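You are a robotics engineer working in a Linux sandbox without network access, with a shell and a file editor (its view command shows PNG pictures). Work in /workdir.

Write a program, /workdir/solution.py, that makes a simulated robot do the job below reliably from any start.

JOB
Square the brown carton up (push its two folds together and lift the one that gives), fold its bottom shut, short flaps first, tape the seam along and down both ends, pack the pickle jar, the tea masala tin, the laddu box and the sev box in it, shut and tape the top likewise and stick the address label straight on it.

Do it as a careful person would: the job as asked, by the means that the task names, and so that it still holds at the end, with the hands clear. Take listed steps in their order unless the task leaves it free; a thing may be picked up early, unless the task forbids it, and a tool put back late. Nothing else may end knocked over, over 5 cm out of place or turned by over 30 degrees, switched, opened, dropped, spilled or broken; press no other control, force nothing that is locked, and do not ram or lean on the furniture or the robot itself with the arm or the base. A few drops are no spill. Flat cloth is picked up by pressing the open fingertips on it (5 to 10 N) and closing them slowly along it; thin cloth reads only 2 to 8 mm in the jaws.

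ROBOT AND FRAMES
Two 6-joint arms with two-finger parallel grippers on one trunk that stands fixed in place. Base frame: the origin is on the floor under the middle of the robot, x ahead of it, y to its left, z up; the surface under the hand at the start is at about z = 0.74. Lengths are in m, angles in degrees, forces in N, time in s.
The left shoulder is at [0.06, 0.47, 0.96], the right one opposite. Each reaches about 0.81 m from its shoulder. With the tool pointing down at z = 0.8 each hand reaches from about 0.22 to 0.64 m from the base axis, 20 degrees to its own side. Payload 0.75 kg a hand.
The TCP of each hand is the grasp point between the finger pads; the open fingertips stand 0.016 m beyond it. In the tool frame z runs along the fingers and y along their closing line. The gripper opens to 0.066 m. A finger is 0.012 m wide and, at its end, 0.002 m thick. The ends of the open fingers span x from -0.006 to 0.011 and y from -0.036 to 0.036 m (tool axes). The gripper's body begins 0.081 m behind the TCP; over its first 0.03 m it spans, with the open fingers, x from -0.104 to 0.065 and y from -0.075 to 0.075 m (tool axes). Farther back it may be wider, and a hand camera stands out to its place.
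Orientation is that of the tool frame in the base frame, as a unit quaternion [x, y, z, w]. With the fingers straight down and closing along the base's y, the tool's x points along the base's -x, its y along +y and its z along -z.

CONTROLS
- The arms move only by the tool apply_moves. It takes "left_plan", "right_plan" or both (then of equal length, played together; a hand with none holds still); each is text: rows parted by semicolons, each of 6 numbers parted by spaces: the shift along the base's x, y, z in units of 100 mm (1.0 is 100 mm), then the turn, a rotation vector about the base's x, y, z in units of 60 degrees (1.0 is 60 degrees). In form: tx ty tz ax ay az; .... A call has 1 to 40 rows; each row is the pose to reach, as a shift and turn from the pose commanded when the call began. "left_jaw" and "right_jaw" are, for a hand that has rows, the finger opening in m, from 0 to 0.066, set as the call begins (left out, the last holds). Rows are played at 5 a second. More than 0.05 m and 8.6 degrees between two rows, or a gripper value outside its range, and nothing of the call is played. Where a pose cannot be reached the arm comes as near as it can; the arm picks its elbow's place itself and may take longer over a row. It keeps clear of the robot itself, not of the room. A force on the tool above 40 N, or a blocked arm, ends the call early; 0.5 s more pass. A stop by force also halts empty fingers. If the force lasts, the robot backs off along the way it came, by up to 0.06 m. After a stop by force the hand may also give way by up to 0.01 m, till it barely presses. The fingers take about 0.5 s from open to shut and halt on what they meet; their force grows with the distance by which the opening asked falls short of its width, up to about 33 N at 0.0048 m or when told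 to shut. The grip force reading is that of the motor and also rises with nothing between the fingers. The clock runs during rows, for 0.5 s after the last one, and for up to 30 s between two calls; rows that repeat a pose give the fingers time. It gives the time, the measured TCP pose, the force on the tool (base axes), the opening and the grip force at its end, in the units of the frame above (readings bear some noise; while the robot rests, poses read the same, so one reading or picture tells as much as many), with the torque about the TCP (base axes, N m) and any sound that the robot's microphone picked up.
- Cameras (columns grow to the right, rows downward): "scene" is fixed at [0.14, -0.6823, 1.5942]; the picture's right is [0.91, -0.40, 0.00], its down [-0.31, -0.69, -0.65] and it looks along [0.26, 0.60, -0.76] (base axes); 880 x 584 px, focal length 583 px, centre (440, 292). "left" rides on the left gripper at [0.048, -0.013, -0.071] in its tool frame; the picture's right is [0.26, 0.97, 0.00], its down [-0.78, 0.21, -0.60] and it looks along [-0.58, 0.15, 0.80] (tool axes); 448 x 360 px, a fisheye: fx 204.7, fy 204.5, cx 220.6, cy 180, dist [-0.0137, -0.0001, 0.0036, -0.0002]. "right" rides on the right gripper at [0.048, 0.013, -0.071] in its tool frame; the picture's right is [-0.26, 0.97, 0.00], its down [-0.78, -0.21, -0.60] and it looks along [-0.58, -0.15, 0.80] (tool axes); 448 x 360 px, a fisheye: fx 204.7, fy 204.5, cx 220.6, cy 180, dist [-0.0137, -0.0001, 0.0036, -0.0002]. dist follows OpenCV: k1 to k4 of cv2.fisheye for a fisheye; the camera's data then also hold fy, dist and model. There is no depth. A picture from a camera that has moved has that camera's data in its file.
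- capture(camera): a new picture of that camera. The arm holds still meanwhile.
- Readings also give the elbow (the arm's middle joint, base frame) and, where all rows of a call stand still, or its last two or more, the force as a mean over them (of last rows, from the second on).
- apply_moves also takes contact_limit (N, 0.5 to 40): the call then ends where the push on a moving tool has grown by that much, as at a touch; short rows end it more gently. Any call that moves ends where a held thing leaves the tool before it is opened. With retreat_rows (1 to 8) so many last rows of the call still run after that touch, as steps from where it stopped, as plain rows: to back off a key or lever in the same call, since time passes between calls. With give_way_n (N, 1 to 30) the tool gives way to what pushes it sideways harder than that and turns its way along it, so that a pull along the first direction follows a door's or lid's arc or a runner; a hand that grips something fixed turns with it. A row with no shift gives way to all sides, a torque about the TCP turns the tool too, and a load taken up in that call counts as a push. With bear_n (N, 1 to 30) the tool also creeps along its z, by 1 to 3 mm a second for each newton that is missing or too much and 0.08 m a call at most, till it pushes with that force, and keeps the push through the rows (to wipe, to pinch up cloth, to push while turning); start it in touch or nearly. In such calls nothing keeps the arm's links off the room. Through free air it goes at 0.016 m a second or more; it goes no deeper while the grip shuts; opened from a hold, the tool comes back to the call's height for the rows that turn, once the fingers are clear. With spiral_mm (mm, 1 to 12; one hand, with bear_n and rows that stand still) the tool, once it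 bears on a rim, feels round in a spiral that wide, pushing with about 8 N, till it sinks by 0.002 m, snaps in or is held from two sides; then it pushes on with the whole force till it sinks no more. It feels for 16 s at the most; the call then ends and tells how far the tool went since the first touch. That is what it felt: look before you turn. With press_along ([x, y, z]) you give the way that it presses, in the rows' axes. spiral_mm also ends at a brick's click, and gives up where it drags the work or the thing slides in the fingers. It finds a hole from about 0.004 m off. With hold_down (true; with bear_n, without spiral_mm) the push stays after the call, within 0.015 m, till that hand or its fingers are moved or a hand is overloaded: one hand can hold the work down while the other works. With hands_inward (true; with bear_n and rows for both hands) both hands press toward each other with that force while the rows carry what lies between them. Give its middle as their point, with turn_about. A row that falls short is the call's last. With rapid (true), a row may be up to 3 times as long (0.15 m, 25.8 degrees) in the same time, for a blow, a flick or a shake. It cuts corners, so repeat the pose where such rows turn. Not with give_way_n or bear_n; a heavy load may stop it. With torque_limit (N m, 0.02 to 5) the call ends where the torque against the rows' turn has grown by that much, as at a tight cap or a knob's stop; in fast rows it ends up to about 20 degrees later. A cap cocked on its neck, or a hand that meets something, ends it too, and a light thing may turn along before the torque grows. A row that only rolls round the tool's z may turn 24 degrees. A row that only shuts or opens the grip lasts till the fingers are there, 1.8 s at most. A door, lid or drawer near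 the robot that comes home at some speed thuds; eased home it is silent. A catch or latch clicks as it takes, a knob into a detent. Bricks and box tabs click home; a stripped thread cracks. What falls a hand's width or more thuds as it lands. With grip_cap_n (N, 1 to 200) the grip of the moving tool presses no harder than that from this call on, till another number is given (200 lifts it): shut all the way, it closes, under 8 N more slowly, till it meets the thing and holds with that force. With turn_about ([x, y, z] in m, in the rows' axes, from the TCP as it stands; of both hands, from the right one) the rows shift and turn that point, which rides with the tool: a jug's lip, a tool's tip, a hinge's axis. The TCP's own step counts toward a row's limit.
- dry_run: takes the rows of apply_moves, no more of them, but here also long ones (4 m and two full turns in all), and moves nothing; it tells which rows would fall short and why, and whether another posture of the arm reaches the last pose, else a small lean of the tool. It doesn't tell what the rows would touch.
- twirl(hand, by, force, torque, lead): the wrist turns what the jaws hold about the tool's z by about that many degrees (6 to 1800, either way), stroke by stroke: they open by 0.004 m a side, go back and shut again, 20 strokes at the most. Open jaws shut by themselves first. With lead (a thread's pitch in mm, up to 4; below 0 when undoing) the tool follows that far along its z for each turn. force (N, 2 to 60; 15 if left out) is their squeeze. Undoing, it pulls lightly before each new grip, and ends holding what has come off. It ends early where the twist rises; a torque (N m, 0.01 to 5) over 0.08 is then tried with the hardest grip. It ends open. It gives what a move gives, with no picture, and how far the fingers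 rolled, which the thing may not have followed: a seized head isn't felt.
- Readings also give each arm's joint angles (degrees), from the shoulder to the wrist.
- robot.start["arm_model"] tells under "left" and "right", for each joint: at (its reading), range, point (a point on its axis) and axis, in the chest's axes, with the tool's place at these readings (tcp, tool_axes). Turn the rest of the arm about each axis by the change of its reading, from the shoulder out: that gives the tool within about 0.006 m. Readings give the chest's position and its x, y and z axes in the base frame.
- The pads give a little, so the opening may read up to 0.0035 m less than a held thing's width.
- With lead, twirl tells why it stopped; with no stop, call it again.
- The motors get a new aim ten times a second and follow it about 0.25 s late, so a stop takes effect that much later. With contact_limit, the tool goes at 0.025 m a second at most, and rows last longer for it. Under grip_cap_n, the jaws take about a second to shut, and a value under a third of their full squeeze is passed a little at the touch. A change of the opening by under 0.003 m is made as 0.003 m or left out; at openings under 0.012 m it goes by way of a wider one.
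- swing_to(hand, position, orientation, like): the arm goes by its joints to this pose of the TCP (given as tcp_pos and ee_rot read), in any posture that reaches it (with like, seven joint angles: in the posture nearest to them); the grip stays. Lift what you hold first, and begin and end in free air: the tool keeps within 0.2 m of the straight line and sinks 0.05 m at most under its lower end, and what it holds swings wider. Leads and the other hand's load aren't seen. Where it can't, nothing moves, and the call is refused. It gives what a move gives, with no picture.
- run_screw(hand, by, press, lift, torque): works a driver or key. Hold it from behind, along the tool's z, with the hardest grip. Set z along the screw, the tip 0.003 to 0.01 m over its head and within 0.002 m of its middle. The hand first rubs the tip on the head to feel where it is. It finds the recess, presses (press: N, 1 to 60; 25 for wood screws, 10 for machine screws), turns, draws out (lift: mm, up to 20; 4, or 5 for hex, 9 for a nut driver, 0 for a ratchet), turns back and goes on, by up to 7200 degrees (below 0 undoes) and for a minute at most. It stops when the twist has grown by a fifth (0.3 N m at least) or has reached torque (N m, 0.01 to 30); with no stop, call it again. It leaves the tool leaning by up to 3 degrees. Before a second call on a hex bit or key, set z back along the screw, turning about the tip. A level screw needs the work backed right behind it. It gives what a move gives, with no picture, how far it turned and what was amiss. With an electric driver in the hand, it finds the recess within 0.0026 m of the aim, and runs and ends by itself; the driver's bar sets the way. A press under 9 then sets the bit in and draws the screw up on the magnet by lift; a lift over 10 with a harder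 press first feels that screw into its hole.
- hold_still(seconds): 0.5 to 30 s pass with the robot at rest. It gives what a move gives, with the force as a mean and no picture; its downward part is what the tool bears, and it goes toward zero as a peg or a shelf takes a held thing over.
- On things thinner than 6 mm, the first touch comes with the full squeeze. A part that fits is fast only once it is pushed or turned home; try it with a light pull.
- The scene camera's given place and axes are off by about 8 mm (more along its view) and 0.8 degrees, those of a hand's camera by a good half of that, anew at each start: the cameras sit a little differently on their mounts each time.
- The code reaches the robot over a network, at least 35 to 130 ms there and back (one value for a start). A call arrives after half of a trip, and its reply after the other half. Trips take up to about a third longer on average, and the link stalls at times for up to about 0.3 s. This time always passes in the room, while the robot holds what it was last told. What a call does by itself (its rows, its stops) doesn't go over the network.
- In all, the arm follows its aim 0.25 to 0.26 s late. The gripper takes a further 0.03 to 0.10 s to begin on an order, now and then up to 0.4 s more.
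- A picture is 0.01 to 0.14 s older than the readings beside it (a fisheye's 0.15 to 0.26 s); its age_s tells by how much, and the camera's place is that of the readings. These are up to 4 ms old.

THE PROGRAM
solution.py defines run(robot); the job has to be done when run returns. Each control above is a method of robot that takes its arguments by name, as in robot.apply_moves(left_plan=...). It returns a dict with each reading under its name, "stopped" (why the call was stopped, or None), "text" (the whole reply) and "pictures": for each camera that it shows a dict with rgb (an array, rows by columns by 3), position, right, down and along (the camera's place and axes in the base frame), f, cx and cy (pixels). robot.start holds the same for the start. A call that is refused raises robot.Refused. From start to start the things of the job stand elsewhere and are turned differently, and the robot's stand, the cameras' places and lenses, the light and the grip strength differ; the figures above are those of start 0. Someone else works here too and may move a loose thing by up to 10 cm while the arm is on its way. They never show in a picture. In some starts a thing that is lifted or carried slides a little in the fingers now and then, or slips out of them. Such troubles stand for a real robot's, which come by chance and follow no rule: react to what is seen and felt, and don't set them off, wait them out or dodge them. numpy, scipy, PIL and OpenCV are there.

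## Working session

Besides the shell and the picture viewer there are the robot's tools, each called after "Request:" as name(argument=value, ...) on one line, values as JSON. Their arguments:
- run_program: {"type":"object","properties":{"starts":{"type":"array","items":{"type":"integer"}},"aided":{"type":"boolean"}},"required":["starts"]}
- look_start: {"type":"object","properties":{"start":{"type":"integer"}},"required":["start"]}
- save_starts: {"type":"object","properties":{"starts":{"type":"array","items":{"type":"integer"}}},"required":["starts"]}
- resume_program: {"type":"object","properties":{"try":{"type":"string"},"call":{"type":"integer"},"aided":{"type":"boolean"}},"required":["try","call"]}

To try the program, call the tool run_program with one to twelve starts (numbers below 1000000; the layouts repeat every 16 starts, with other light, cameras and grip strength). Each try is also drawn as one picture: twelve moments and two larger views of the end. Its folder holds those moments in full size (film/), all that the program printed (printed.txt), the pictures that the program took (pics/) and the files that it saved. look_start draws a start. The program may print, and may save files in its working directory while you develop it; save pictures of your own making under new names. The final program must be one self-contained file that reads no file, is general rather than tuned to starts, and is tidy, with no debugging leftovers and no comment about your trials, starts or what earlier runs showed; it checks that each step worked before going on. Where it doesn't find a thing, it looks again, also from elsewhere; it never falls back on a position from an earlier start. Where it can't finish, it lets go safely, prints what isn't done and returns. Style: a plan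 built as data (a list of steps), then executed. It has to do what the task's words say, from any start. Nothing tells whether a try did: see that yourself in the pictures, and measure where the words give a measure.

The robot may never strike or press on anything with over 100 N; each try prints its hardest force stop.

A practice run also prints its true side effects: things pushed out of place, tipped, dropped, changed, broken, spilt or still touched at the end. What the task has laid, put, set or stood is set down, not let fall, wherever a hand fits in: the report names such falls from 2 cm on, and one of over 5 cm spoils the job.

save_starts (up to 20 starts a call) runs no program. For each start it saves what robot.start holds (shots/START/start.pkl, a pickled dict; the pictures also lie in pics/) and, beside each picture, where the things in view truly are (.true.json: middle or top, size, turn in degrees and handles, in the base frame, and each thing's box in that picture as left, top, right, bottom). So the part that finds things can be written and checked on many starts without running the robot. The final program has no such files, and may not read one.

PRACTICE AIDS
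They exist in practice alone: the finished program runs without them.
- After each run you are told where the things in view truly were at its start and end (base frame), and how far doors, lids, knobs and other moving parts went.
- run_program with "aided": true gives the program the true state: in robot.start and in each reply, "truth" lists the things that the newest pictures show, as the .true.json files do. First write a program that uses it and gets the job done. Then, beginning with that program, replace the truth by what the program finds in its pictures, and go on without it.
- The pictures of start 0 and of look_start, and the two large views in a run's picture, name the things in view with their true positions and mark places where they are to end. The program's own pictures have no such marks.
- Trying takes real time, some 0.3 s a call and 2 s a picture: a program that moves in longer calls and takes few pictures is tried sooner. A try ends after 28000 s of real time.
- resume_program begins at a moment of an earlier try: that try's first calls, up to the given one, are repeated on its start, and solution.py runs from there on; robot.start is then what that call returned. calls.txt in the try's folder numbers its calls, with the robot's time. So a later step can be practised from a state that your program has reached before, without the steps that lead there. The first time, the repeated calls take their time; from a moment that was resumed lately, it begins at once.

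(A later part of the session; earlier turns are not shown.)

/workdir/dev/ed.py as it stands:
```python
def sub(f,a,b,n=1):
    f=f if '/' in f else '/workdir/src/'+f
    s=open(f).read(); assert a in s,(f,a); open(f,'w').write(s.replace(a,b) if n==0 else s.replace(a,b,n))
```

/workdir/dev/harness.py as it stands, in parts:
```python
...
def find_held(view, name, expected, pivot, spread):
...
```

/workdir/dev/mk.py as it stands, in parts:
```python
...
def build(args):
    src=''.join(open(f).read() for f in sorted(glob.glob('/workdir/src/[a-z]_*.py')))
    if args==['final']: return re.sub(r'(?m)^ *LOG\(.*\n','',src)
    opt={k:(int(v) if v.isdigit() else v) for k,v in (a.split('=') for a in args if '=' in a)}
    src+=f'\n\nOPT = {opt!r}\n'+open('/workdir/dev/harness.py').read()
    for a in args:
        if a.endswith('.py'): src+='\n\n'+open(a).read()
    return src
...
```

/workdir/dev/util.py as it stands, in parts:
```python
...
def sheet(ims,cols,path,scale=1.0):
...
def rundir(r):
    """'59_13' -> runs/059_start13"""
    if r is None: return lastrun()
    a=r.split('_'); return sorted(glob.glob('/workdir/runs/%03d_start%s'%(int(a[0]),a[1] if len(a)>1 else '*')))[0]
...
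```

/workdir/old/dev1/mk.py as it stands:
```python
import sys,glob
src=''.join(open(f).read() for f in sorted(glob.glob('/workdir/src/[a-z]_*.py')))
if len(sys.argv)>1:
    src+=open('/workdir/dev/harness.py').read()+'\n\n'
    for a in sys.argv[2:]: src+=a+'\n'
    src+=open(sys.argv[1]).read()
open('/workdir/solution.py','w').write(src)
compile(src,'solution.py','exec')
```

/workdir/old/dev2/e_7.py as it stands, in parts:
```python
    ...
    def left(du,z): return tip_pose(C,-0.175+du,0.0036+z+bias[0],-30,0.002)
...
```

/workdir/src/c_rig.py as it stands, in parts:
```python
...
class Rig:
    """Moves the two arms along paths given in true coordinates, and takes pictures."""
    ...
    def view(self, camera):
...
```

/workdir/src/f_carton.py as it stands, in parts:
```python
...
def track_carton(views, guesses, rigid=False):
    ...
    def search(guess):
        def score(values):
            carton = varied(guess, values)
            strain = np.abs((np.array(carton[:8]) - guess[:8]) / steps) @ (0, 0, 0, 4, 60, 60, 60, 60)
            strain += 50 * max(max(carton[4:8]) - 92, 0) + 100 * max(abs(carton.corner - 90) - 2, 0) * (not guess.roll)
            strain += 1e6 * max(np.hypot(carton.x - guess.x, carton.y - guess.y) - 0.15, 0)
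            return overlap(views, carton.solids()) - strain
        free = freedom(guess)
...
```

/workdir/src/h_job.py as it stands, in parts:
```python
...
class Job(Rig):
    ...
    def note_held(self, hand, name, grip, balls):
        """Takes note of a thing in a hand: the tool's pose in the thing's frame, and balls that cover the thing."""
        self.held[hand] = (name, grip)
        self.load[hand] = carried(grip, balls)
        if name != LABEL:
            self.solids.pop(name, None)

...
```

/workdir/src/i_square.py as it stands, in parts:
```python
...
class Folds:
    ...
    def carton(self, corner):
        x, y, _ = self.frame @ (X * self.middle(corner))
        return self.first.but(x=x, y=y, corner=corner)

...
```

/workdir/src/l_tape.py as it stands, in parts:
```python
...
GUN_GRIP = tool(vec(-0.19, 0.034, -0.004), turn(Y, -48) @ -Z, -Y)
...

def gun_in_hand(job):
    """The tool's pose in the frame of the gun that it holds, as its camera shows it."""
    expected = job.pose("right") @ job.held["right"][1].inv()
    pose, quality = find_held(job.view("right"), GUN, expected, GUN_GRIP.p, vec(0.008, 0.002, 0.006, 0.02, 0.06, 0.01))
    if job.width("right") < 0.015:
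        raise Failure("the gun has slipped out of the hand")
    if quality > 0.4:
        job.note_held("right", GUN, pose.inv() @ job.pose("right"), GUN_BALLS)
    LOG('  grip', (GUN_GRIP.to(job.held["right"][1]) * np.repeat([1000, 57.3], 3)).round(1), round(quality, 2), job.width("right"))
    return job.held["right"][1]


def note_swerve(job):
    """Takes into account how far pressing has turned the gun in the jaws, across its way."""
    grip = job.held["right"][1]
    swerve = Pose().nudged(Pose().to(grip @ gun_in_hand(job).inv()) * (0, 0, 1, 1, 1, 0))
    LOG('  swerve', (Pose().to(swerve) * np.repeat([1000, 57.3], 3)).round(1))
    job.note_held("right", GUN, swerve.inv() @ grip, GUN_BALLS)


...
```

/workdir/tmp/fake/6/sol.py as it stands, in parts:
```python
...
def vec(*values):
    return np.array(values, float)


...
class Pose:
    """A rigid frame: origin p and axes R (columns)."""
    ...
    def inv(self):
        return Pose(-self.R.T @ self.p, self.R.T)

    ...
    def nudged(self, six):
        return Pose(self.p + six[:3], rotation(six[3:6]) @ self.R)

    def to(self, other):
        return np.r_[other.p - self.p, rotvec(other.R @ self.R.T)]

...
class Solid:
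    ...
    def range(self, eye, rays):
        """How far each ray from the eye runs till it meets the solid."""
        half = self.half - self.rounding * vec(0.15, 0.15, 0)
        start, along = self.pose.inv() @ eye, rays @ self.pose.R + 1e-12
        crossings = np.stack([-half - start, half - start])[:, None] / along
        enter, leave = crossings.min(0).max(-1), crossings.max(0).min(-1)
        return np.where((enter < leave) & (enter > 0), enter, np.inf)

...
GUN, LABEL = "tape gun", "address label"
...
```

```bash
cd /workdir; cat src/a_base.py src/b_arm.py; sed -n 110,303p src/c_rig.py
```

```text
"""Squares up a flat carton, tapes its bottom, packs it, tapes its top and labels it."""
import re
from collections import namedtuple
from contextlib import contextmanager, suppress
from functools import cached_property
from itertools import product

import cv2
import numpy as np
from scipy import ndimage
from scipy.optimize import least_squares
from scipy.spatial.transform import Rotation

TABLE = 0.74
X, Y, Z = np.eye(3)
HANDS = ("left", "right")


class Failure(Exception):
    """Something did not work."""


class Slipped(Failure):
    """A held thing has left the hand."""


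# ---------------------------------------------------------------- geometry

def vec(*values):
    return np.array(values, float)


def unit(v):
    return np.asarray(v, float) / np.linalg.norm(v)


def cos_sin(degrees):
    return np.cos(np.radians(degrees)), np.sin(np.radians(degrees))


def ramp(value, low, high):
    return np.clip((value - low) / (high - low), 0, 1)


def rotation(vector):
    return cv2.Rodrigues(np.array(vector, float))[0]


def turn(axis, degrees):
    return rotation(unit(axis) * np.radians(degrees))


def rotvec(matrix):
    return Rotation.from_matrix(matrix).as_rotvec()


def wrap(degrees, period=360.0):
    return (degrees + period / 2) % period - period / 2


def heading(v):
    return np.degrees(np.arctan2(v[1], v[0]))


class Pose:
    """A rigid frame: origin p and axes R (columns)."""

    def __init__(self, p=(0, 0, 0), R=None):
        self.p = np.array(p, float)
        self.R = np.eye(3) if R is None else np.array(R, float)

    def __matmul__(self, other):
        if isinstance(other, Pose):
            return Pose(self.p + self.R @ other.p, self.R @ other.R)
        return np.asarray(other, float) @ self.R.T + self.p

    def inv(self):
        return Pose(-self.R.T @ self.p, self.R.T)

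    def shifted(self, by):
        return Pose(self.p + by, self.R)

    def ahead(self, distance):
        return Pose(self.p + distance * self.R[:, 2], self.R)

    def turned(self, axis, degrees, about=None):
        about = self.p if about is None else about
        R = turn(axis, degrees)
        return Pose(about + R @ (self.p - about), R @ self.R)

    def nudged(self, six):
        return Pose(self.p + six[:3], rotation(six[3:6]) @ self.R)

    def to(self, other):
        return np.r_[other.p - self.p, rotvec(other.R @ self.R.T)]

    def gap(self, other):
        six = self.to(other)
        return np.linalg.norm(six[:3]), np.degrees(np.linalg.norm(six[3:]))


def flat_pose(x, y, yaw, z=TABLE):
    return Pose((x, y, z), turn(Z, yaw))


def tool(point, along, closing):
    """The tool frame at a point, its fingers along one direction and closing along another."""
    z = unit(along)
    y = unit(closing - np.dot(closing, z) * z)
    return Pose(point, np.column_stack([np.cross(y, z), y, z]))


class Solid:
    """A block, its edges along z rounded or not, and the colour by which it is known in pictures."""

    SQUARE = np.array([(1, 1), (-1, 1), (-1, -1), (1, -1)])
    CIRCLE = 1.008 * np.column_stack(cos_sin(np.arange(9, 360, 18)))

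    def __init__(self, pose, half, rounding=0.0, colour=None):
        self.pose, self.half, self.rounding, self.colour = pose, np.array(half, float), rounding, colour

    def placed(self, pose):
        return Solid(pose @ self.pose, self.half, self.rounding, self.colour)

    def ring(self):
        """The corners of its cross-section."""
        corners = (self.half[:2] - self.rounding) * self.SQUARE
        return np.repeat(corners, 5, 0) + self.rounding * self.CIRCLE if self.rounding else corners

    def corners(self):
        ring = self.ring()
        return self.pose @ np.column_stack([np.tile(ring, (2, 1)), np.repeat([-self.half[2], self.half[2]], len(ring))])

    def distance(self, points):
        out = np.abs((points - self.pose.p) @ self.pose.R) - self.half
        if self.rounding:
            out[..., :2] = np.linalg.norm(np.maximum(out[..., :2] + self.rounding, 0), axis=-1, keepdims=True) * (1, 0) - self.rounding
        return np.linalg.norm(np.maximum(out, 0), axis=-1) + np.minimum(out.max(-1), 0)

    def range(self, eye, rays):
        """How far each ray from the eye runs till it meets the solid."""
        half = self.half - self.rounding * vec(0.15, 0.15, 0)
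        start, along = self.pose.inv() @ eye, rays @ self.pose.R + 1e-12
        crossings = np.stack([-half - start, half - start])[:, None] / along
        enter, leave = crossings.min(0).max(-1), crossings.max(0).min(-1)
        return np.where((enter < leave) & (enter > 0), enter, np.inf)

    def outline(self, eye, pitch):
        """Marks, in the solid's own frame, along the edges that bound it as it is seen from the eye."""
        ring, height, eye = self.ring(), self.half[2], self.pose.inv() @ eye
        sides = np.roll(ring, -1, 0) - ring
        facing = ((eye[:2] - ring) * sides[:, ::-1]) @ (1, -1) > 0
        edges = [(vec(*corner, end * height), vec(*side, 0)) for end in (-1, 1)
                 for corner, side, seen in zip(ring, sides, facing) if seen != (end * eye[2] > height)]
        edges += [(vec(*corner, -height), 2 * height * Z) for corner in ring[facing != np.roll(facing, 1)]]
        marks = []
        for start, run in edges:
            length = np.linalg.norm(run)
            count = int(length / pitch + 1) if length > 0.005 else 0
            marks += [(point, run / length, -point) for point in start + np.outer(np.arange(count) + 0.5, run) / max(count, 1)]
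        return np.array(marks).reshape(-1, 3, 3)


def block(middle, size, colour=None):
    return Solid(Pose(middle), np.array(size) / 2, colour=colour)


def drum(middle, radius, height, colour=None):
    return Solid(Pose(middle), (radius, radius, height / 2), radius, colour)


# ---------------------------------------------------------------- cameras

class View:
    """A picture with its lens and the pose of its camera."""

    def __init__(self, picture):
        self.rgb = np.asarray(picture["rgb"])
        axes = np.column_stack([picture["right"], picture["down"], picture["along"]])
        self.pose = Pose(picture["position"], Rotation.from_matrix(axes).as_matrix())
        self.focal = vec(picture["f"], picture.get("fy", picture["f"]))
        self.centre = vec(picture["cx"], picture["cy"]) - 0.5
        self.dist = np.asarray(picture["dist"]) if picture.get("model") == "fisheye" else None
        rim = cv2.morphologyEx((self.rgb.max(2) < 14).astype(np.uint8), cv2.MORPH_OPEN, np.ones((9, 9), np.uint8))
        self.hidden = cv2.dilate(np.pad(rim[1:-1, 1:-1], 1, constant_values=1), np.ones((7, 7), np.uint8))
        self.evidences = {}

    @cached_property
    def colours(self):
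        return colour_maps(self.rgb)

    @cached_property
    def murk(self):
        """Where the picture is too dark to tell card from anything else."""
        level = cv2.dilate(cv2.blur(self.rgb.max(2), (3, 3)), np.ones((7, 7), np.uint8))
        return (level < 0.4 * np.percentile(level[self.hidden == 0], 60)).astype(np.float32)

    def evidence(self, colour):
        """At half size: above 0 where the picture has that colour, below it where not, and about 0 where it is hidden."""
        if colour not in self.evidences:
            likeness = self.colours[colour]
            if colour in ("pink", "blue", "white"):
                likeness = np.maximum(likeness, filled(likeness > 0.4))
            unknown = (self.hidden > 0) | (self.rgb.min(2) > 250) & (likeness < 0.24)
            full = np.where(unknown, -0.1, np.clip(2.5 * likeness - 0.7, -0.7, 1)).astype(np.float32)
            self.evidences[colour] = cv2.resize(full, None, fx=0.5, fy=0.5, interpolation=cv2.INTER_AREA)
        return self.evidences[colour]

    def shows(self, pixels):
        return sample(self.hidden, pixels) == 0

    def hide(self, balls):
        """Marks the part of the picture that balls (x, y, z and radius) cover as hidden."""
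        for *middle, radius in balls:
            ray = middle - self.pose.p
            distance = np.linalg.norm(ray)
            if distance > 1.2 * radius and ray @ self.pose.R[:, 2] > 0:
                across = tool(middle, ray, np.cross(ray, vec(0.36, 0.48, 0.8)))
                rim = across @ np.column_stack([Solid.CIRCLE * radius / np.sqrt(1 - (radius / distance) ** 2), np.zeros(20)])
                cv2.fillPoly(self.hidden, [np.clip(self.project(rim), -3e3, 3e3).round().astype(np.int32)], 1)

    def _bend(self, angle):
        return angle * (1 + sum(k * angle ** (2 * i + 2) for i, k in enumerate(self.dist)))

    def project(self, points, pose=None):
        q = (pose or self.pose).inv() @ points
        if self.dist is None:
            return q[..., :2] / np.maximum(q[..., 2:], 1e-3) * self.focal + self.centre
        r = np.maximum(np.linalg.norm(q[..., :2], axis=-1, keepdims=True), 1e-9)
        angle = np.minimum(np.arctan2(r, q[..., 2:]), 1.7)
        return q[..., :2] / r * self._bend(angle) * self.focal + self.centre

    def rays(self, pixels):
        m = (np.asarray(pixels, float) - self.centre) / self.focal
        if self.dist is None:
            d = np.concatenate([m, np.ones_like(m[..., :1])], -1)
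        else:
            r = np.maximum(np.linalg.norm(m, axis=-1, keepdims=True), 1e-9)
            angle = r.copy()
            for _ in range(5):
                angle += r - self._bend(angle)
            d = np.concatenate([m / r * np.sin(angle), np.cos(angle)], -1)
        return (d / np.linalg.norm(d, axis=-1, keepdims=True)) @ self.pose.R.T

    def on_level(self, pixels, z):
        d = self.rays(pixels)
        return self.pose.p + d * (z - self.pose.p[2]) / np.minimum(d[..., 2:], -1e-3)


# ---------------------------------------------------------------- arms

UPPER_ARM, FOREARM, HAND_LENGTH = vec(0.05955, 0, 0.3), 0.3, 0.1997
JOINT_RANGE = np.array([[-175, 175], [-104, 70], [2, 178], [-175, 175], [-105, 126], [-175, 175]], float)
TOOL_AXES = np.column_stack([-Z, Y, X])
SIDE = {"left": 1.0, "right": -1.0}
HAND_CORNERS = np.array([(x, y, z) for x in (-0.104, 0.065) for y in (-0.075, 0.075) for z in (-0.081, -0.16)]
                        + [(0, -0.036, 0.016), (0, 0.036, 0.016)])


def other(hand):
    return HANDS[1 - HANDS.index(hand)]


def shoulder(hand):
    return vec(0.06, 0.47 * SIDE[hand], 0.96)


def chain(hand, q):
    """The points and axes of the six joints, and the tool's pose, at joint angles q."""
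    s = -SIDE[hand]
    R = turn(Z, s * q[0])
    axes = [s * Z, R[:, 1], R[:, 1]]
    R = R @ turn(Y, q[1])
    elbow = shoulder(hand) + R @ UPPER_ARM
    R = R @ turn(Y, q[2] - 90)
    wrist = elbow + FOREARM * R[:, 0]
    axes.append(s * R[:, 0])
    R = R @ turn(X, s * q[3])
    axes.append(R[:, 1])
    R = R @ turn(Y, q[4]) @ turn(X, s * q[5])
    axes.append(s * R[:, 0])
    points = np.array([shoulder(hand)] * 2 + [elbow] + [wrist] * 3)
    return points, np.array(axes), Pose(wrist + HAND_LENGTH * R[:, 0], R @ TOOL_AXES)


def joints_for(hand, pose):
    """Joint angles for a tool pose, with the wrist bent forward, and the reach to spare."""
    s = -SIDE[hand]
    d = pose.p - HAND_LENGTH * pose.R[:, 2] - shoulder(hand)
    upper = np.linalg.norm(UPPER_ARM)
    spare = upper + FOREARM - np.linalg.norm(d)
    span = min(np.linalg.norm(d), upper + FOREARM - 1e-6)
    lean = np.degrees(np.arctan2(UPPER_ARM[0], UPPER_ARM[2]))
    rise = np.degrees(np.arctan2(d[2], np.hypot(d[0], d[1])))
    at_shoulder = np.degrees(np.arccos((upper ** 2 + span ** 2 - FOREARM ** 2) / (2 * upper * span)))
    at_elbow = np.degrees(np.arccos((upper ** 2 + FOREARM ** 2 - span ** 2) / (2 * upper * FOREARM)))
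    arm = [s * heading(d), 90 - rise - at_shoulder - lean, 180 - at_elbow + lean]
    W = (turn(Z, heading(d)) @ turn(Y, arm[1] + arm[2] - 90)).T @ pose.R @ TOOL_AXES.T
    roll, twist = np.degrees(np.arctan2(W[1, 0], -W[2, 0])), np.degrees(np.arctan2(W[0, 1], W[0, 2]))
    bend = np.degrees(np.arccos(np.clip(W[0, 0], -1, 1)))
    return vec(*arm, s * roll, bend, s * twist), spare


def jacobian(hand, q, point=None):
    """How a point of the tool shifts and turns per degree of each joint."""
    points, axes, pose = chain(hand, q)
    return np.radians(np.c_[np.cross(axes, (pose.p if point is None else point) - points), axes].T)


class ArmErrors:
    """What lies between an arm's readings and the truth: the joints' zeros and the camera's seat."""

    SPREAD = np.r_[1.5, 0.4, 0.6, 3.0, 3.0, 4.0, [0.004] * 3, [0.008] * 3]

    def __init__(self, hand, values=None):
        self.hand = hand
        self.values = np.zeros(12) if values is None else values

    def true_pose(self, read, q):
        return chain(self.hand, q + self.values[:6])[2] @ chain(self.hand, q)[2].inv() @ read

    def read_pose(self, pose, q):
        return chain(self.hand, q - self.values[:6])[2] @ chain(self.hand, q)[2].inv() @ pose

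    def true_camera(self, read, q):
        nominal = chain(self.hand, q)[2]
        return chain(self.hand, q + self.values[:6])[2] @ (nominal.inv() @ read).nudged(self.values[6:])


# ---------------------------------------------------------------- room to move

FINGER_BALLS = [(0.002, 0.001, 0.012, 0.005)] + [
    (side * x, y, z, radius) for side in (-1, 1) for x, y, z, radius in
    ((0.005, 0.004, 0.0, 0.006), (0.01, 0.007, -0.017, 0.009), (0.016, 0.011, -0.04, 0.012), (0.014, 0.012, -0.063, 0.014))]
BODY_BALLS = ([(x, y, -0.098, 0.018) for x in (-0.012, 0.012) for y in (-0.058, -0.03, 0, 0.03, 0.058)]
              + [(0, y, -0.087, 0.011) for y in (-0.069, 0.069)]
              + [(0, 0, -0.125, 0.035), (0, 0, -0.16, 0.037), (0, 0, -0.2, 0.044)] + [(-0.045, 0, -0.125, 0.02)]
              + [(-0.081, y, z, 0.023) for y in (-0.008, 0.008) for z in (-0.104, -0.135)])
BEHIND_FINGERS = len(BODY_BALLS) + 11


def hand_balls(hand, width):
    """Balls (x, y, z and radius, in the tool's frame) that cover a hand; those of the fingers come first."""
    fingers = [(x, side * (y + width / 2), z, radius) for side in (-1, 1) for x, y, z, radius in FINGER_BALLS]
    return np.array(fingers + BODY_BALLS + [(0.05, -0.013 * SIDE[hand], z, 0.017) for z in (-0.083, -0.1)])


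def arm_balls(hand, q, on_tool):
    points, _, pose = chain(hand, q)
    links = [(*(points[0] + t * (points[2] - points[0])), 0.045) for t in (0.6, 0.8, 1.0)]
    links += [(*(points[2] + t * (points[3] - points[2])), 0.036) for t in np.arange(1, 7) / 7]
    return np.r_[np.c_[pose @ on_tool[:, :3], on_tool[:, 3]], links]


def apart(a, b):
    """The least gap between two sets of balls, or between each pair of two series of sets."""
    gaps = np.linalg.norm(a[..., :, None, :3] - b[..., None, :, :3], axis=-1) - a[..., :, None, 3] - b[..., None, :, 3]
    return gaps.min((-1, -2), initial=1.0)

    def sweep(self, hand, leg):
        return self.balls(hand, self.ease(hand, leg.poses)[0], leg.width)

    def room(self, hand, legs, beside=None):
        """The least gap that an arm keeps along legs: to things, to its own limits and to the balls beside it."""
        least = AMPLE
        for leg in legs:
            angles, slack = self.ease(hand, leg.poses)
            if slack < 0:
                return slack - 0.1
            balls = self.balls(hand, angles, leg.width)
            least = min(least, slack, self.gaps(balls, leg.touch, leg.ignore).min())
            if beside is not None:
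                least = min(least, apart(balls[:, None], beside).min() - 0.012)
        return least - 0.002 * np.abs(angles[:, [3, 5]]).max() / 90

    def ranked(self, hand, options, legs, cost=None, beside=None):
        """A hand's options with their worth, best first. legs(hand, *option) gives the way that one stands for."""
        worths = [self.room(hand, legs(hand, *option), beside) - (cost(*option) if cost else 0) for option in options]
        return [(worths[i], options[i]) for i in np.argsort(worths)[::-1]]

    def choose(self, hand, options, legs, cost=None, beside=None):
        """The option that leaves a hand most room, beside the other arm as it stands or as given."""
        beside = self.balls(other(hand)) if beside is None else beside
        worth, option = self.ranked(hand, list(options), legs, cost, beside)[0]
        LOG('  choose', caller(), hand, round(worth, 4), option, explain(self, hand, legs(hand, *option), beside))
        if worth + (cost(*option) if cost else 0) < CRAMPED:
            raise Failure(f"the {hand} hand has no room")
        return option

    def best_pair(self, options, legs, cost=None):
        """The most room that both hands can have, also between them on their last legs, and the options that give it."""
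        options = options if isinstance(options, dict) else dict.fromkeys(HANDS, list(options))
        best = [[(worth, option, self.sweep(hand, legs(hand, *option)[-1]))
                 for worth, option in self.ranked(hand, list(options[hand]), legs, cost)[:30]] for hand in HANDS]

        def least(a, b):
            return min(a[0], b[0], apart(a[2], b[2]).min() - 0.012)
        pair = max(product(*best), key=lambda pair: least(*pair) + 0.1 * (pair[0][0] + pair[1][0]))
        LOG('  choose', caller(), round(least(*pair), 4), [(round(p[0], 4), p[1], explain(self, h, legs(h, *p[1]))) for h, p in zip(HANDS, pair)])
        return least(*pair), {hand: choice[1] for hand, choice in zip(HANDS, pair)}

    def choose_pair(self, options, legs, cost=None):
        room, pair = self.best_pair(options, legs, cost)
        if room < CRAMPED:
            raise Failure("the hands have no room")
        return pair

    def back_off(self, *hands):
        """Takes hands a short way out of what they are at: backward and upward, as far as there is room for that."""
        def legs(hand, *direction):
            return [Leg([self.goal(hand).shifted(distance * unit(direction)) for distance in (0.02, 0.045)], self.width(hand))]
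        ways = {}
        for hand in hands:
            usual = unit(Z - self.goal(hand).R[:, 2])
            directions = [tuple(usual)] + [way for way in product((-1, 0, 1), (-1, 0, 1), (0, 0.5, 1.5)) if any(way)]
            best = self.ranked(hand, directions, legs, lambda *way: -0.01 * unit(way) @ usual, self.balls(other(hand)))[0][1]
            ways[hand] = legs(hand, *best)[0].poses[-1]
        self.move(**ways, speed=0.1)

    def travel(self, left=None, right=None, jaws=None, speed=0.25, spin=42.0, rest=0):
        """Takes the hands through free air to poses, round whatever stands in the way."""
        targets = {hand: pose for hand, pose in zip(HANDS, (left, right)) if pose is not None}
        widths = {hand: (jaws or {}).get(hand, self.width(hand)) for hand in HANDS}
        ends = {hand: (self.true_joints(hand), joints_for(hand, targets[hand])[0] if hand in targets
                       else self.true_joints(hand)) for hand in HANDS}
        for margin in (0.022, 0.01):
            for routes in self._routes(ends, widths, margin):
                LOG('  narrow route') if margin < 0.02 else None
                ways = {hand: [chain(hand, q)[2] for q in routes[hand][1:]] for hand in targets}
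                return self.move(**ways, jaws=jaws, speed=speed * min(1, 60 * margin), spin=spin, rest=rest, by_joints=True)
        raise Failure("there is no free way for the " + " and ".join(targets) + " arm")

    def _routes(self, ends, widths, margin):
        """Series of joint angles from start to end for both arms that keep clear of everything."""
        dice = np.random.default_rng([int(self.state["time_s"]), int(1000 * margin)])

        def sweep(hand, route):
            share = np.linspace(0, 1, 13)[:, None]
            return self.balls(hand, np.concatenate([a + share * (b - a) for a, b in zip(route, route[1:])]), widths[hand])

        def clear(gaps, *sweeps):
            strides = sum(np.linalg.norm(np.diff(balls[:, -BEHIND_FINGERS - 1], axis=0), axis=1) for balls in sweeps)
            gain = 5.5 * margin * np.r_[0, np.cumsum(strides)]
            first, last = (min(0.7 * gap, gap - 0.003) for gap in gaps[[0, -1]])
            return (gaps >= np.minimum(np.minimum(first + gain, last + gain[-1] - gain), margin)).all()

        def gaps(hand, balls):
            housing = np.array([(*shoulder(hand) - drop * Z, 0.085) for drop in (0, 0.05, 0.1)])
            return np.minimum(self.gaps(balls), apart(balls[:, :len(self.load[hand])], housing))

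        def detours(hand):
            def wrist(q):
                return (chain(hand, q)[0][3] - shoulder(hand)) * (1, 1, 0)
            start, end = ends[hand]
            farthest = max(0.47, *(np.linalg.norm(wrist(q)) for q in ends[hand])) if len(self.load[hand]) else np.inf
            least = min(0.016, *(0.7 * self.ease(hand, [chain(hand, q)[2]])[1] + 0.001 for q in ends[hand]))
            yield [start, start + (end - start) / 3, end + (start - end) / 3, end]
            if np.abs(end - start).max() > 1.0:
                for size in np.linspace(0.03, 0.25, 150):
                    vias, outward = [], dice.uniform(-0.8, 1.5) * (dice.random() < 0.5)
                    for q, far in ((start, end), (end, start)):
                        pose = chain(hand, q + dice.uniform(0, 0.3) * (far - q) * dice.integers(2))[2]
                        shift = dice.normal(size=3) * 0.4 + Z * dice.random() + outward * unit(wrist(q))
                        angles, slack = self.ease(hand, [pose.shifted(size * shift).ahead(-size * dice.random())])
                        vias += [angles[0]] if slack > max(least, 0.005) and np.linalg.norm(wrist(angles[0])) < farthest else []
                    if len(vias) == 2:
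                        yield [start, *vias, end]

        found = {hand: [] for hand in HANDS}
        sources = {hand: detours(hand) for hand in HANDS}
        for _ in range(150):
            for hand in HANDS:
                route = next(sources[hand], None)
                balls = None if route is None else sweep(hand, route)
                if route is not None and clear(gaps(hand, balls), balls):
                    found[hand].append((route, balls))
                    for partner, others in found[other(hand)][:6]:
                        if clear(apart(balls, others) - 0.015, balls, others):
                            yield {hand: route, other(hand): partner}

    def _paced(self, ways, stride, swing, by_joints):
        """True joint angles at even paces along the ways. An arm that begins at a limit may move away from it."""
        dense = {hand: [way[0]] for hand, way in ways.items()}
        least_spare = {hand: min(0.001, joints_for(hand, way[0])[1] - 0.001) for hand, way in ways.items()}
        least_leeway = {hand: min(0.0, self.leeway(hand, self.true_joints(hand)) - 0.3) for hand in ways}
        for hand, way in ways.items():
            q = self.true_joints(hand)
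            for b in way[1:]:
                start, q = q, joints_for(hand, b)[0]
                parts = np.linspace(0, 1, 25)[1:] if by_joints else [1.0]
                dense[hand] += [chain(hand, start + t * (q - start))[2] if t < 1 else b for t in parts]
        costs = np.max([[max(a.gap(b)[0] / stride, a.gap(b)[1] / swing, 1e-6) for a, b in zip(way, way[1:])]
                        for way in dense.values()], axis=0)
        clock = np.r_[0, np.cumsum(costs)]
        ticks = np.linspace(0, clock[-1], int(np.ceil(clock[-1])) + 1)[1:]
        paces = {hand: [self.true_joints(hand)] for hand in ways}
        for place in np.interp(ticks, clock, np.arange(len(clock))):
            for hand, way in dense.items():
                i = min(int(place), len(way) - 2)
                pose = way[i].nudged((place - i) * way[i].to(way[i + 1]))
                q, spare = joints_for(hand, pose)
                leap = np.abs(q - paces[hand][-1]).max()
                if spare < least_spare[hand] or self.leeway(hand, q) < least_leeway[hand] or leap > 45:
                    LOG('   path', hand, q.round(0), round(spare, 4))
                    raise Failure(f"the {hand} arm can't follow its path")
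                paces[hand].append(q)
        return paces

    def _orders(self, paces):
        """Rows of (pose to order, angles wished, lead), with each joint led by what its friction takes."""
        rows = [{hand: (self.aim[hand], self.wish[hand], self.lead[hand]) for hand in paces}]
        for k in range(1, len(next(iter(paces.values())))):
            row = {}
            for hand, angles in paces.items():
                wish = angles[k] - self.errors[hand].values[:6]
                lead = np.clip(rows[-1][hand][2] + 4 * (angles[k] - angles[k - 1]), *friction_band(wish))
                row[hand] = (chain(hand, wish + lead)[2], wish, lead)
            last = rows[-1]
            parts = int(np.max([np.array(last[hand][0].gap(row[hand][0])) / (0.048, 8.3) for hand in row])) + 1
            rows += [{hand: (last[hand][0].nudged(t * last[hand][0].to(row[hand][0])), *row[hand][1:]) for hand in row}
                     for t in np.arange(1, parts + 1) / parts]
        return rows[1:]

    def _play(self, rows, options):
        """Plays rows, and goes on after those that fall only a little short."""
        scale, shortfall = np.repeat([10.0, 3 / np.pi], 3), 0.0
        while rows:
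            plans = {hand + "_plan": ";".join(" ".join(f"{v:.5f}" for v in self.aim[hand].to(row[hand][0]) * scale)
                                              for row in rows) for hand in rows[0]}
            self.state = self.robot.apply_moves(**plans, **options)
            short = re.search(r"out of reach.*?row (\d+).*?short by ([\d.]+) m", self.state["text"])
            LOG('   short', self.robot.n, len(rows), short[0][46:]) if short else None
            played, shortfall = (int(short[1]), shortfall + float(short[2])) if short else (len(rows), shortfall)
            stopped = self.state["stopped"] or ("out of reach" if shortfall > 0.025 else None)
            for hand, last in rows[played - 1].items():
                self.aim[hand], self.wish[hand], self.lead[hand] = last
                if stopped:
                    self.lead[hand] = np.zeros(6)
                    self.sync(hand)
            if stopped:
                raise (Slipped if "left the tool" in stopped else Failure)("a move was " + stopped.split(";")[0])
            rows = rows[played:]

    def view(self, camera):
        view = View(self.robot.capture(camera=camera)["pictures"][camera])
        if camera in HANDS:
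            view.read, view.joints = view.pose, self.joints(camera)
            view.pose = self.errors[camera].true_camera(view.read, view.joints)
        for hand in HANDS:
            q = self.joints(hand) + self.errors[hand].values[:6]
            view.hide(arm_balls(hand, q, hand_balls(hand, self.width(hand))) + (0, 0, 0, 0.004))
        return view
```

```bash
cd /workdir; cat > /tmp/e.py <<'E'
import sys; sys.path.insert(0,'/workdir/dev')
from ed import sub
sub('l_tape.py','''def gun_in_hand(job):
    """The tool's pose in the frame of the gun that it holds, as its camera shows it."""
    expected = job.pose("right") @ job.held["right"][1].inv()
    pose, quality = find_held(job.view("right"), GUN, expected, GUN_GRIP.p, vec(0.008, 0.002, 0.006, 0.02, 0.06, 0.01))
''','''def gun_in_hand(job, play=(0.008, 0.002, 0.006, 0.02, 0.06, 0.01)):
    """The tool's pose in the frame of the gun that it holds, as its camera shows it."""
    expected = job.pose("right") @ job.held["right"][1].inv()
    pose, quality = find_held(job.view("right"), GUN, expected, GUN_GRIP.p, vec(*play))
''')
sub('l_tape.py','''    if quality > 0.4:
        job.note_held("right", GUN, pose.inv()''','''    if quality > 0.35:
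        job.note_held("right", GUN, pose.inv()''')
sub('l_tape.py','''    swerve = Pose().nudged(Pose().to(grip @ gun_in_hand(job).inv()) * (0, 0, 1, 1, 1, 0))
''','''    change = grip @ gun_in_hand(job, (0.001, 0.001, 0.001, 0.005, 0.06, 0.003)).inv()
    swerve = Pose().nudged(Pose().to(change) * (0, 0, 1, 1, 1, 0))
''')
sub('f_carton.py','''            strain += 1e6 * max(np.hypot(carton.x - guess.x, carton.y - guess.y) - 0.15, 0)
''','''            strain += 1e6 * max(np.hypot(carton.x - guess.x, carton.y - guess.y) - 0.15, abs(carton.yaw - guess.yaw) - 60, 0)
''')
E
python3 /tmp/e.py; grep -n "spy" dev/mk.py dev/harness.py | head; python3 dev/mk.py at=094_start201_114 first=6 last=6 once=1 spy=2; sed -n 1,40p dev/mk.py
```

```text
dev/harness.py:207:        if OPT.get('spy') and not FAKE and self.robot.n >= OPT.get('spy') and self.carton is not None:
dev/harness.py:215:            LOG(f'     spy [{v.n}]', text)
# mk.py final | mk.py [key=value ...] [file.py]   (keys: try, call, last, truth, once)
import sys,glob,re
def build(args):
    src=''.join(open(f).read() for f in sorted(glob.glob('/workdir/src/[a-z]_*.py')))
    if args==['final']: return re.sub(r'(?m)^ *LOG\(.*\n','',src)
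    opt={k:(int(v) if v.isdigit() else v) for k,v in (a.split('=') for a in args if '=' in a)}
    src+=f'\n\nOPT = {opt!r}\n'+open('/workdir/dev/harness.py').read()
    for a in args:
        if a.endswith('.py'): src+='\n\n'+open(a).read()
    return src
if __name__=='__main__':
    src=build(sys.argv[1:]); compile(src,'solution.py','exec'); open('/workdir/solution.py','w').write(src)
```

```bash
cd /workdir; sed -n 1,60p dev/harness.py | grep -n -i -E "at'|\"at\"|first|last|once"; sed -n 200,270p dev/harness.py
```

```text
8:if 'at' in OPT:
9:    for _item in str(OPT['at']).split(','):
17:        self.n = OPT.get('call', 0); self.last = robot.start
25:            if 'time_s' in r and 'left_tcp_pos' in r: self.last = r
29:                             state={k: v for k, v in self.last.items() if k not in ('pictures', 'text', 'truth', 'arm_model')}), self.f)
    label_on_carton = lambda job: label_spots(job.carton)[0] if job.robot.tag[:5] == 'press' or 'LAID' in FAKE else FAKE.update(LAID=1)
_move = Rig.move


def _spied(self, *a, **k):
    try: _move(self, *a, **k)
    finally:
        if OPT.get('spy') and not FAKE and self.robot.n >= OPT.get('spy') and self.carton is not None:
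            v = self.view('scene'); t, tilt = true_carton(v.truth, self.carton); text = fmt(t) + f' tilt {tilt:.0f}' if t else ''
            if t and self.held.get('right', [0])[0] == GUN:
                E = self.pose('right') @ self.held['right'][1].inv(); g = true_gun(v.truth, E)
                for name, P in (('told', self.goal('right') @ self.held['right'][1].inv()), ('true', g)):
                    if P is not None:
                        P = (t.top if name == 'true' else self.carton.top).inv() @ P
                        text += f' {name} {(P.p * 1000).round(0)} lean {np.degrees(np.arctan2(P.R[0, 0], -P.R[2, 0])):.0f}'
            LOG(f'     spy [{v.n}]', text)


Rig.move = _spied


def run(robot):
    robot = Spy(robot); first = 0; t0 = time.time()
    if 'call' in OPT:
        S = _live(pickle.load(open(f'/workdir/runs/{OPT["try"]}/state_{OPT["call"]}.pkl', 'rb')))
        job, first = S['job'], OPT.get('first', S['index']); job.robot, job.state = robot, robot.start
        for k, v in Job(robot if FAKE else type('R', (), dict(start={**robot.start, 'pictures': S.get('pictures') or pickle.load(open('/workdir/shots/0/start.pkl', 'rb'))['pictures']}))).__dict__.items(): job.__dict__.setdefault(k, v)
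        job.post = job.post or job.carton
    else:
        job = Job(robot)
    for index in range(first, OPT.get('last', len(PLAN) - 1) + 1):
        words, step, *arguments = PLAN[index]; robot.tag = words
        LOG(f'== {index} {words} [{robot.n}] sim {robot.last["time_s"]:.0f} real {time.time() - t0:.0f}')
        if FAKE and FAKE['before'](job, index): continue
        if not FAKE: pickle.dump(_plain(dict(job=job, index=index)), open(f'state_{robot.n}.pkl', 'wb'))

        def logged(job, *arguments):
            try: step(job, *arguments)
            except Exception as e:
                LOG(f'!! [{robot.n}] attempt {job.attempt}', repr(e), [(f.name, f.lineno) for f in traceback.extract_tb(e.__traceback__)[1:]])
                if OPT.get('once') or FAKE: raise SystemExit from e
                raise
        try: trouble = carry_out(job, logged, *arguments)
        except SystemExit as e:
            trouble = e
            if not isinstance(e.__cause__, (Failure, robot.Refused)): LOG(traceback.format_exc())
            if not FAKE: job.view('scene')
        if trouble is not None:
            LOG('STOPPED at', index, words)
            if not FAKE and not OPT.get('once'): give_up(job, trouble, index)
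            return
    if not FAKE: pickle.dump(_plain(dict(job=job, index=index + 1)), open(f'state_{robot.n}.pkl', 'wb'))
    LOG(f'== END [{robot.n}] sim {robot.last["time_s"]:.0f} real {time.time() - t0:.0f}')
    if 'after' in globals(): after(job)
```

```bash
cd /workdir; sed -n 6,14p dev/harness.py; cat > /tmp/p_split.py <<'E'
_whole = Rig.move
def _split(self, left=None, right=None, **k):
    if isinstance(left, list) and isinstance(right, list) and len(left) > 5 and k.get('free') is False:
        for i in range(1, len(left)):
            _whole(self, left=left[i], right=right[i], **k)
            self.view('left'); self.view('right')
    else: _whole(self, left=left, right=right, **k)
Rig.move = _split
E
python3 dev/mk.py at=94_201_114 first=6 last=6 once=1 spy=2 /tmp/p_split.py
```

```text
OPT = globals().get('OPT', {})
FAKE = globals().get('FAKE')
if 'at' in OPT:
    for _item in str(OPT['at']).split(','):
        _run, _start, _call = _item.split('_')
        if os.getcwd().endswith('_start' + _start): OPT.update({'try': f'{int(_run):03d}_start{_start}', 'call': int(_call)})


class Spy:
```

Request:
resume_program(try="094_start201", call=114, aided=true)

```text
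start 201: the program ran to its end; ended at 234 s after 36 calls; force stops 0; side effects: none; picture: runs/095_start201/film.png
truly, at the start (base frame, m): brown carton middle [0.376, 0.048, 0.742], turned -65.0 degrees; pickle jar middle [0.431, 0.287, 0.78], turned 123.0 degrees; brown carton inside top [0.338, 0.03, 0.813], turned -65.0 degrees; tea masala tin middle [0.391, 0.375, 0.779], turned 109.0 degrees; laddu box middle [0.525, 0.331, 0.764], turned 118.0 degrees; sev box middle [0.484, 0.418, 0.766], turned 118.0 degrees; address label middle [0.332, -0.454, 0.815], turned -100.0 degrees; brown carton left bottom flap middle [0.289, 0.046, 0.748], turned to 0.0 degrees (shut 90.0, open 0.0); brown carton front bottom flap middle [0.3, 0.012, 0.742], turned to 0.0 degrees (shut 90.0, open 0.0); brown carton left wall middle [0.361, 0.08, 0.748], turned to 2.0 degrees (shut 90.0, open 0.0); brown carton back bottom flap middle [0.361, -0.114, 0.751], turned to 0.0 degrees (shut 90.0, open 0.0); yellow tray middle [0.461, 0.354, 0.746], turned 115.0 degrees; brown carton back wall middle [0.436, -0.078, 0.751], turned to 178.0 degrees (shut 90.0, open 0.0); brown carton left top flap middle [0.433, 0.114, 0.748], turned to 0.0 degrees (shut 90.0, open 0.0); brown carton front top flap middle [0.452, 0.084, 0.742], turned to 0.0 degrees (shut 90.0, open 0.0); brown carton back top flap middle [0.512, -0.042, 0.751], turned to 0.0 degrees (shut 90.0, open 0.0)
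truly, at the end (base frame, m): brown carton middle [0.321, -0.199, 0.859], turned -29.0 degrees; pickle jar middle [0.431, 0.287, 0.78], turned 123.0 degrees; brown carton inside top [0.356, -0.136, 0.901], turned -29.0 degrees; tea masala tin middle [0.391, 0.375, 0.779], turned 109.0 degrees; laddu box middle [0.525, 0.331, 0.764], turned 118.0 degrees; sev box middle [0.484, 0.418, 0.766], turned 118.0 degrees; address label middle [0.332, -0.454, 0.815], turned -100.0 degrees; brown carton left bottom flap middle [0.287, -0.103, 0.934], turned to 31.5 degrees (shut 90.0, open 0.0); brown carton right bottom flap middle [0.443, -0.181, 0.932], turned to 36.8 degrees (shut 90.0, open 0.0); brown carton back bottom flap middle [0.415, -0.079, 0.942], turned to -14.3 degrees (shut 90.0, open 0.0); brown carton left wall middle [0.273, -0.091, 0.859], turned to 79.6 degrees (shut 90.0, open 0.0); brown carton right wall middle [0.459, -0.195, 0.859], turned to 79.6 degrees (shut 90.0, open 0.0); brown carton front bottom flap middle [0.318, -0.203, 0.942], turned to -8.3 degrees (shut 90.0, open 0.0); brown carton back wall middle [0.411, -0.087, 0.859], turned to 100.4 degrees (shut 90.0, open 0.0); brown carton left top flap middle [0.273, -0.091, 0.779], turned to 0.0 degrees (shut 90.0, open 0.0); brown carton right top flap middle [0.459, -0.194, 0.779], turned to 1.3 degrees (shut 90.0, open 0.0)
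truly, parts that move: brown carton left bottom flap turns from 90 (shut) to 0 (open) degrees: 0 at the start, -1.2 to 59.5 on the way, 31.5 at the end; brown carton front bottom flap turns from 90 (shut) to 0 (open) degrees: 0 at the start, -21.5 to 0.2 on the way, -8.3 at the end; brown carton left wall turns from 90 (shut) to 0 (open) degrees: 2 at the start, 2 to 133 on the way, 79.6 at the end; brown carton back bottom flap turns from 90 (shut) to 0 (open) degrees: 0 at the start, -32 to 0.1 on the way, -14.3 at the end; brown carton back wall turns from 90 (shut) to 0 (open) degrees: 178 at the start, 47 to 178 on the way, 100.4 at the end; brown carton left top flap turns from 90 (shut) to 0 (open) degrees: 0 at the start, 0 to 0 on the way, 0 at the end; brown carton front top flap turns from 90 (shut) to 0 (open) degrees: 0 at the start, 0 to 7.9 on the way, 1.5 at the end; brown carton back top flap turns from 90 (shut) to 0 (open) degrees: 0 at the start, 0 to 0.1 on the way, 0.1 at the end
```

```bash
cd /workdir; cut -c1-200 runs/095_start201/log.txt; ls runs/095_start201/pics; cd dev; cat > /tmp/t.py <<'E'
from off import *
d=rundir('95_201'); f=sorted(glob.glob(d+'/pics/*_left.png'))[1:7]; g=sorted(glob.glob(d+'/pics/*_right.png'))[1:7]
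sheet(f[1:5]+g[1:5],4,'/tmp/a.png'); print(f)
E
PYTHONPATH=/workdir/dev:$PYTHONPATH python3 /tmp/t.py
```

```text
== 6 fold the bottom's short flaps [114] sim 214 real 0
  choose push_flaps 0.0101 [((0.0106), ((144.84112776202258), 25, 0, 135), ''), ((0.0101), ((-35.15887223797741), 25, 0, 45), '')]
   mv 115 ('l', [-1, 1, 3, 0, 0, -1], [2, -7, 2]) ('r', [1, -1, -6, -1, 0, 0], [-7, -3, -2])
     spy [116] (361 -130 -33.3 th87.6 n0 f0 l1 r-1 R0) tilt 0
  track [118] (369 -133 -33.1 th88.1 n0 f0 l0 r0 R0) q0.66 0.4s true (361 -130 -33.3 th87.6 n0 f0 l1 r-1 R0)
   mv 119 ('l', [0, 3, -2, 1, 0, 0], [-2, 6, -1]) ('r', [-1, 1, 3, 0, -1, 0], [7, 3, 1])
     spy [120] (360 -130 -33.5 th87.5 n0 f0 l2 r2 R0) tilt 0
   mv 123 ('l', [-2, 1, -2, 0, 0, 0], [-4, 7, -1]) ('r', [2, -2, 3, 0, -1, -1], [8, 2, 2])
     spy [124] (362 -133 -32.8 th84.6 n0 f0 l7 r9 R0) tilt 0
   mv 127 ('l', [-7, 0, -1, 0, 1, 0], [-8, 13, 2]) ('r', [7, -8, 5, 0, -1, -1], [13, -1, 2])
     spy [128] (362 -145 -28.1 th74.9 n-3 f-6 l22 r31 R0) tilt 0
   mv 131 ('l', [-8, -3, 9, -1, 0, -1], [-7, 6, 8]) ('r', [7, -8, 14, 1, -2, -1], [8, -3, 6])
     spy [132] (361 -147 -28.1 th75.0 n-10 f-12 l42 r46 R0) tilt 0
   mv 135 ('l', [-1, -5, 27, -3, -2, -1], [0, -4, 22]) ('r', [-1, 2, 25, 2, -2, -1], [0, -1, 22])
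     spy [136] (362 -145 -28.0 th75.0 n-14 f-22 l50 r60 R0) tilt 0
   mv 139 ('l', [5, -6, 35, -4, -2, 0], [1, -1, 26]) ('r', [-3, 7, 34, 3, -2, -1], [-5, -1, 27])
     spy [140] (364 -142 -28.2 th75.2 n-21 f-29 l59 r66 R0) tilt 0
   mv 143 ('l', [11, -5, 46, -4, -3, 0], [6, -5, 22]) ('r', [-5, 14, 44, 4, -3, 0], [-9, 0, 32])
     spy [144] (366 -139 -28.0 th75.2 n-22 f-31 l59 r67 R0) tilt 0
   mv 148 ('l', [-1, 1, -6, 1, 1, 0], [1, 2, -1]) ('r', [-1, 0, 1, 0, 0, 0], [-6, -3, -2])
     spy [149] (366 -143 -28.9 th79.6 n-8 f-14 l32 r37 R0) tilt 0
!! [149] attempt 0 Failure('a flap catches on something') [('fold_short_flaps', 1920), ('push_flaps', 1914)]
STOPPED at 6 fold the bottom's short flaps
141_right.json
141_right.png
144_scene.json
144_scene.png
145_left.json
145_left.png
146_right.json
146_right.png
148_scene.json
148_scene.png
149_left.json
149_left.png
150_right.json
150_right.png
152_scene.json
152_scene.png
153_left.json
153_left.png
154_right.json
154_right.png
156_scene.json
156_scene.png
157_left.json
157_left.png
158_right.json
158_right.png
160_scene.json
160_scene.png
161_left.json
161_left.png
162_right.json
162_right.png
164_scene.json
164_scene.png
165_left.json
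165_left.png
166_right.json
166_right.png
168_scene.json
168_scene.png
169_left.json
169_left.png
170_right.json
170_right.png
172_scene.json
172_scene.png
173_left.json
173_left.png
174_right.json
174_right.png
177_scene.json
177_scene.png
178_scene.json
178_scene.png
['/workdir/runs/095_start201/pics/149_left.png', '/workdir/runs/095_start201/pics/153_left.png', '/workdir/runs/095_start201/pics/157_left.png', '/workdir/runs/095_start201/pics/161_left.png', '/workdir/runs/095_start201/pics/165_left.png', '/workdir/runs/095_start201/pics/169_left.png']
```

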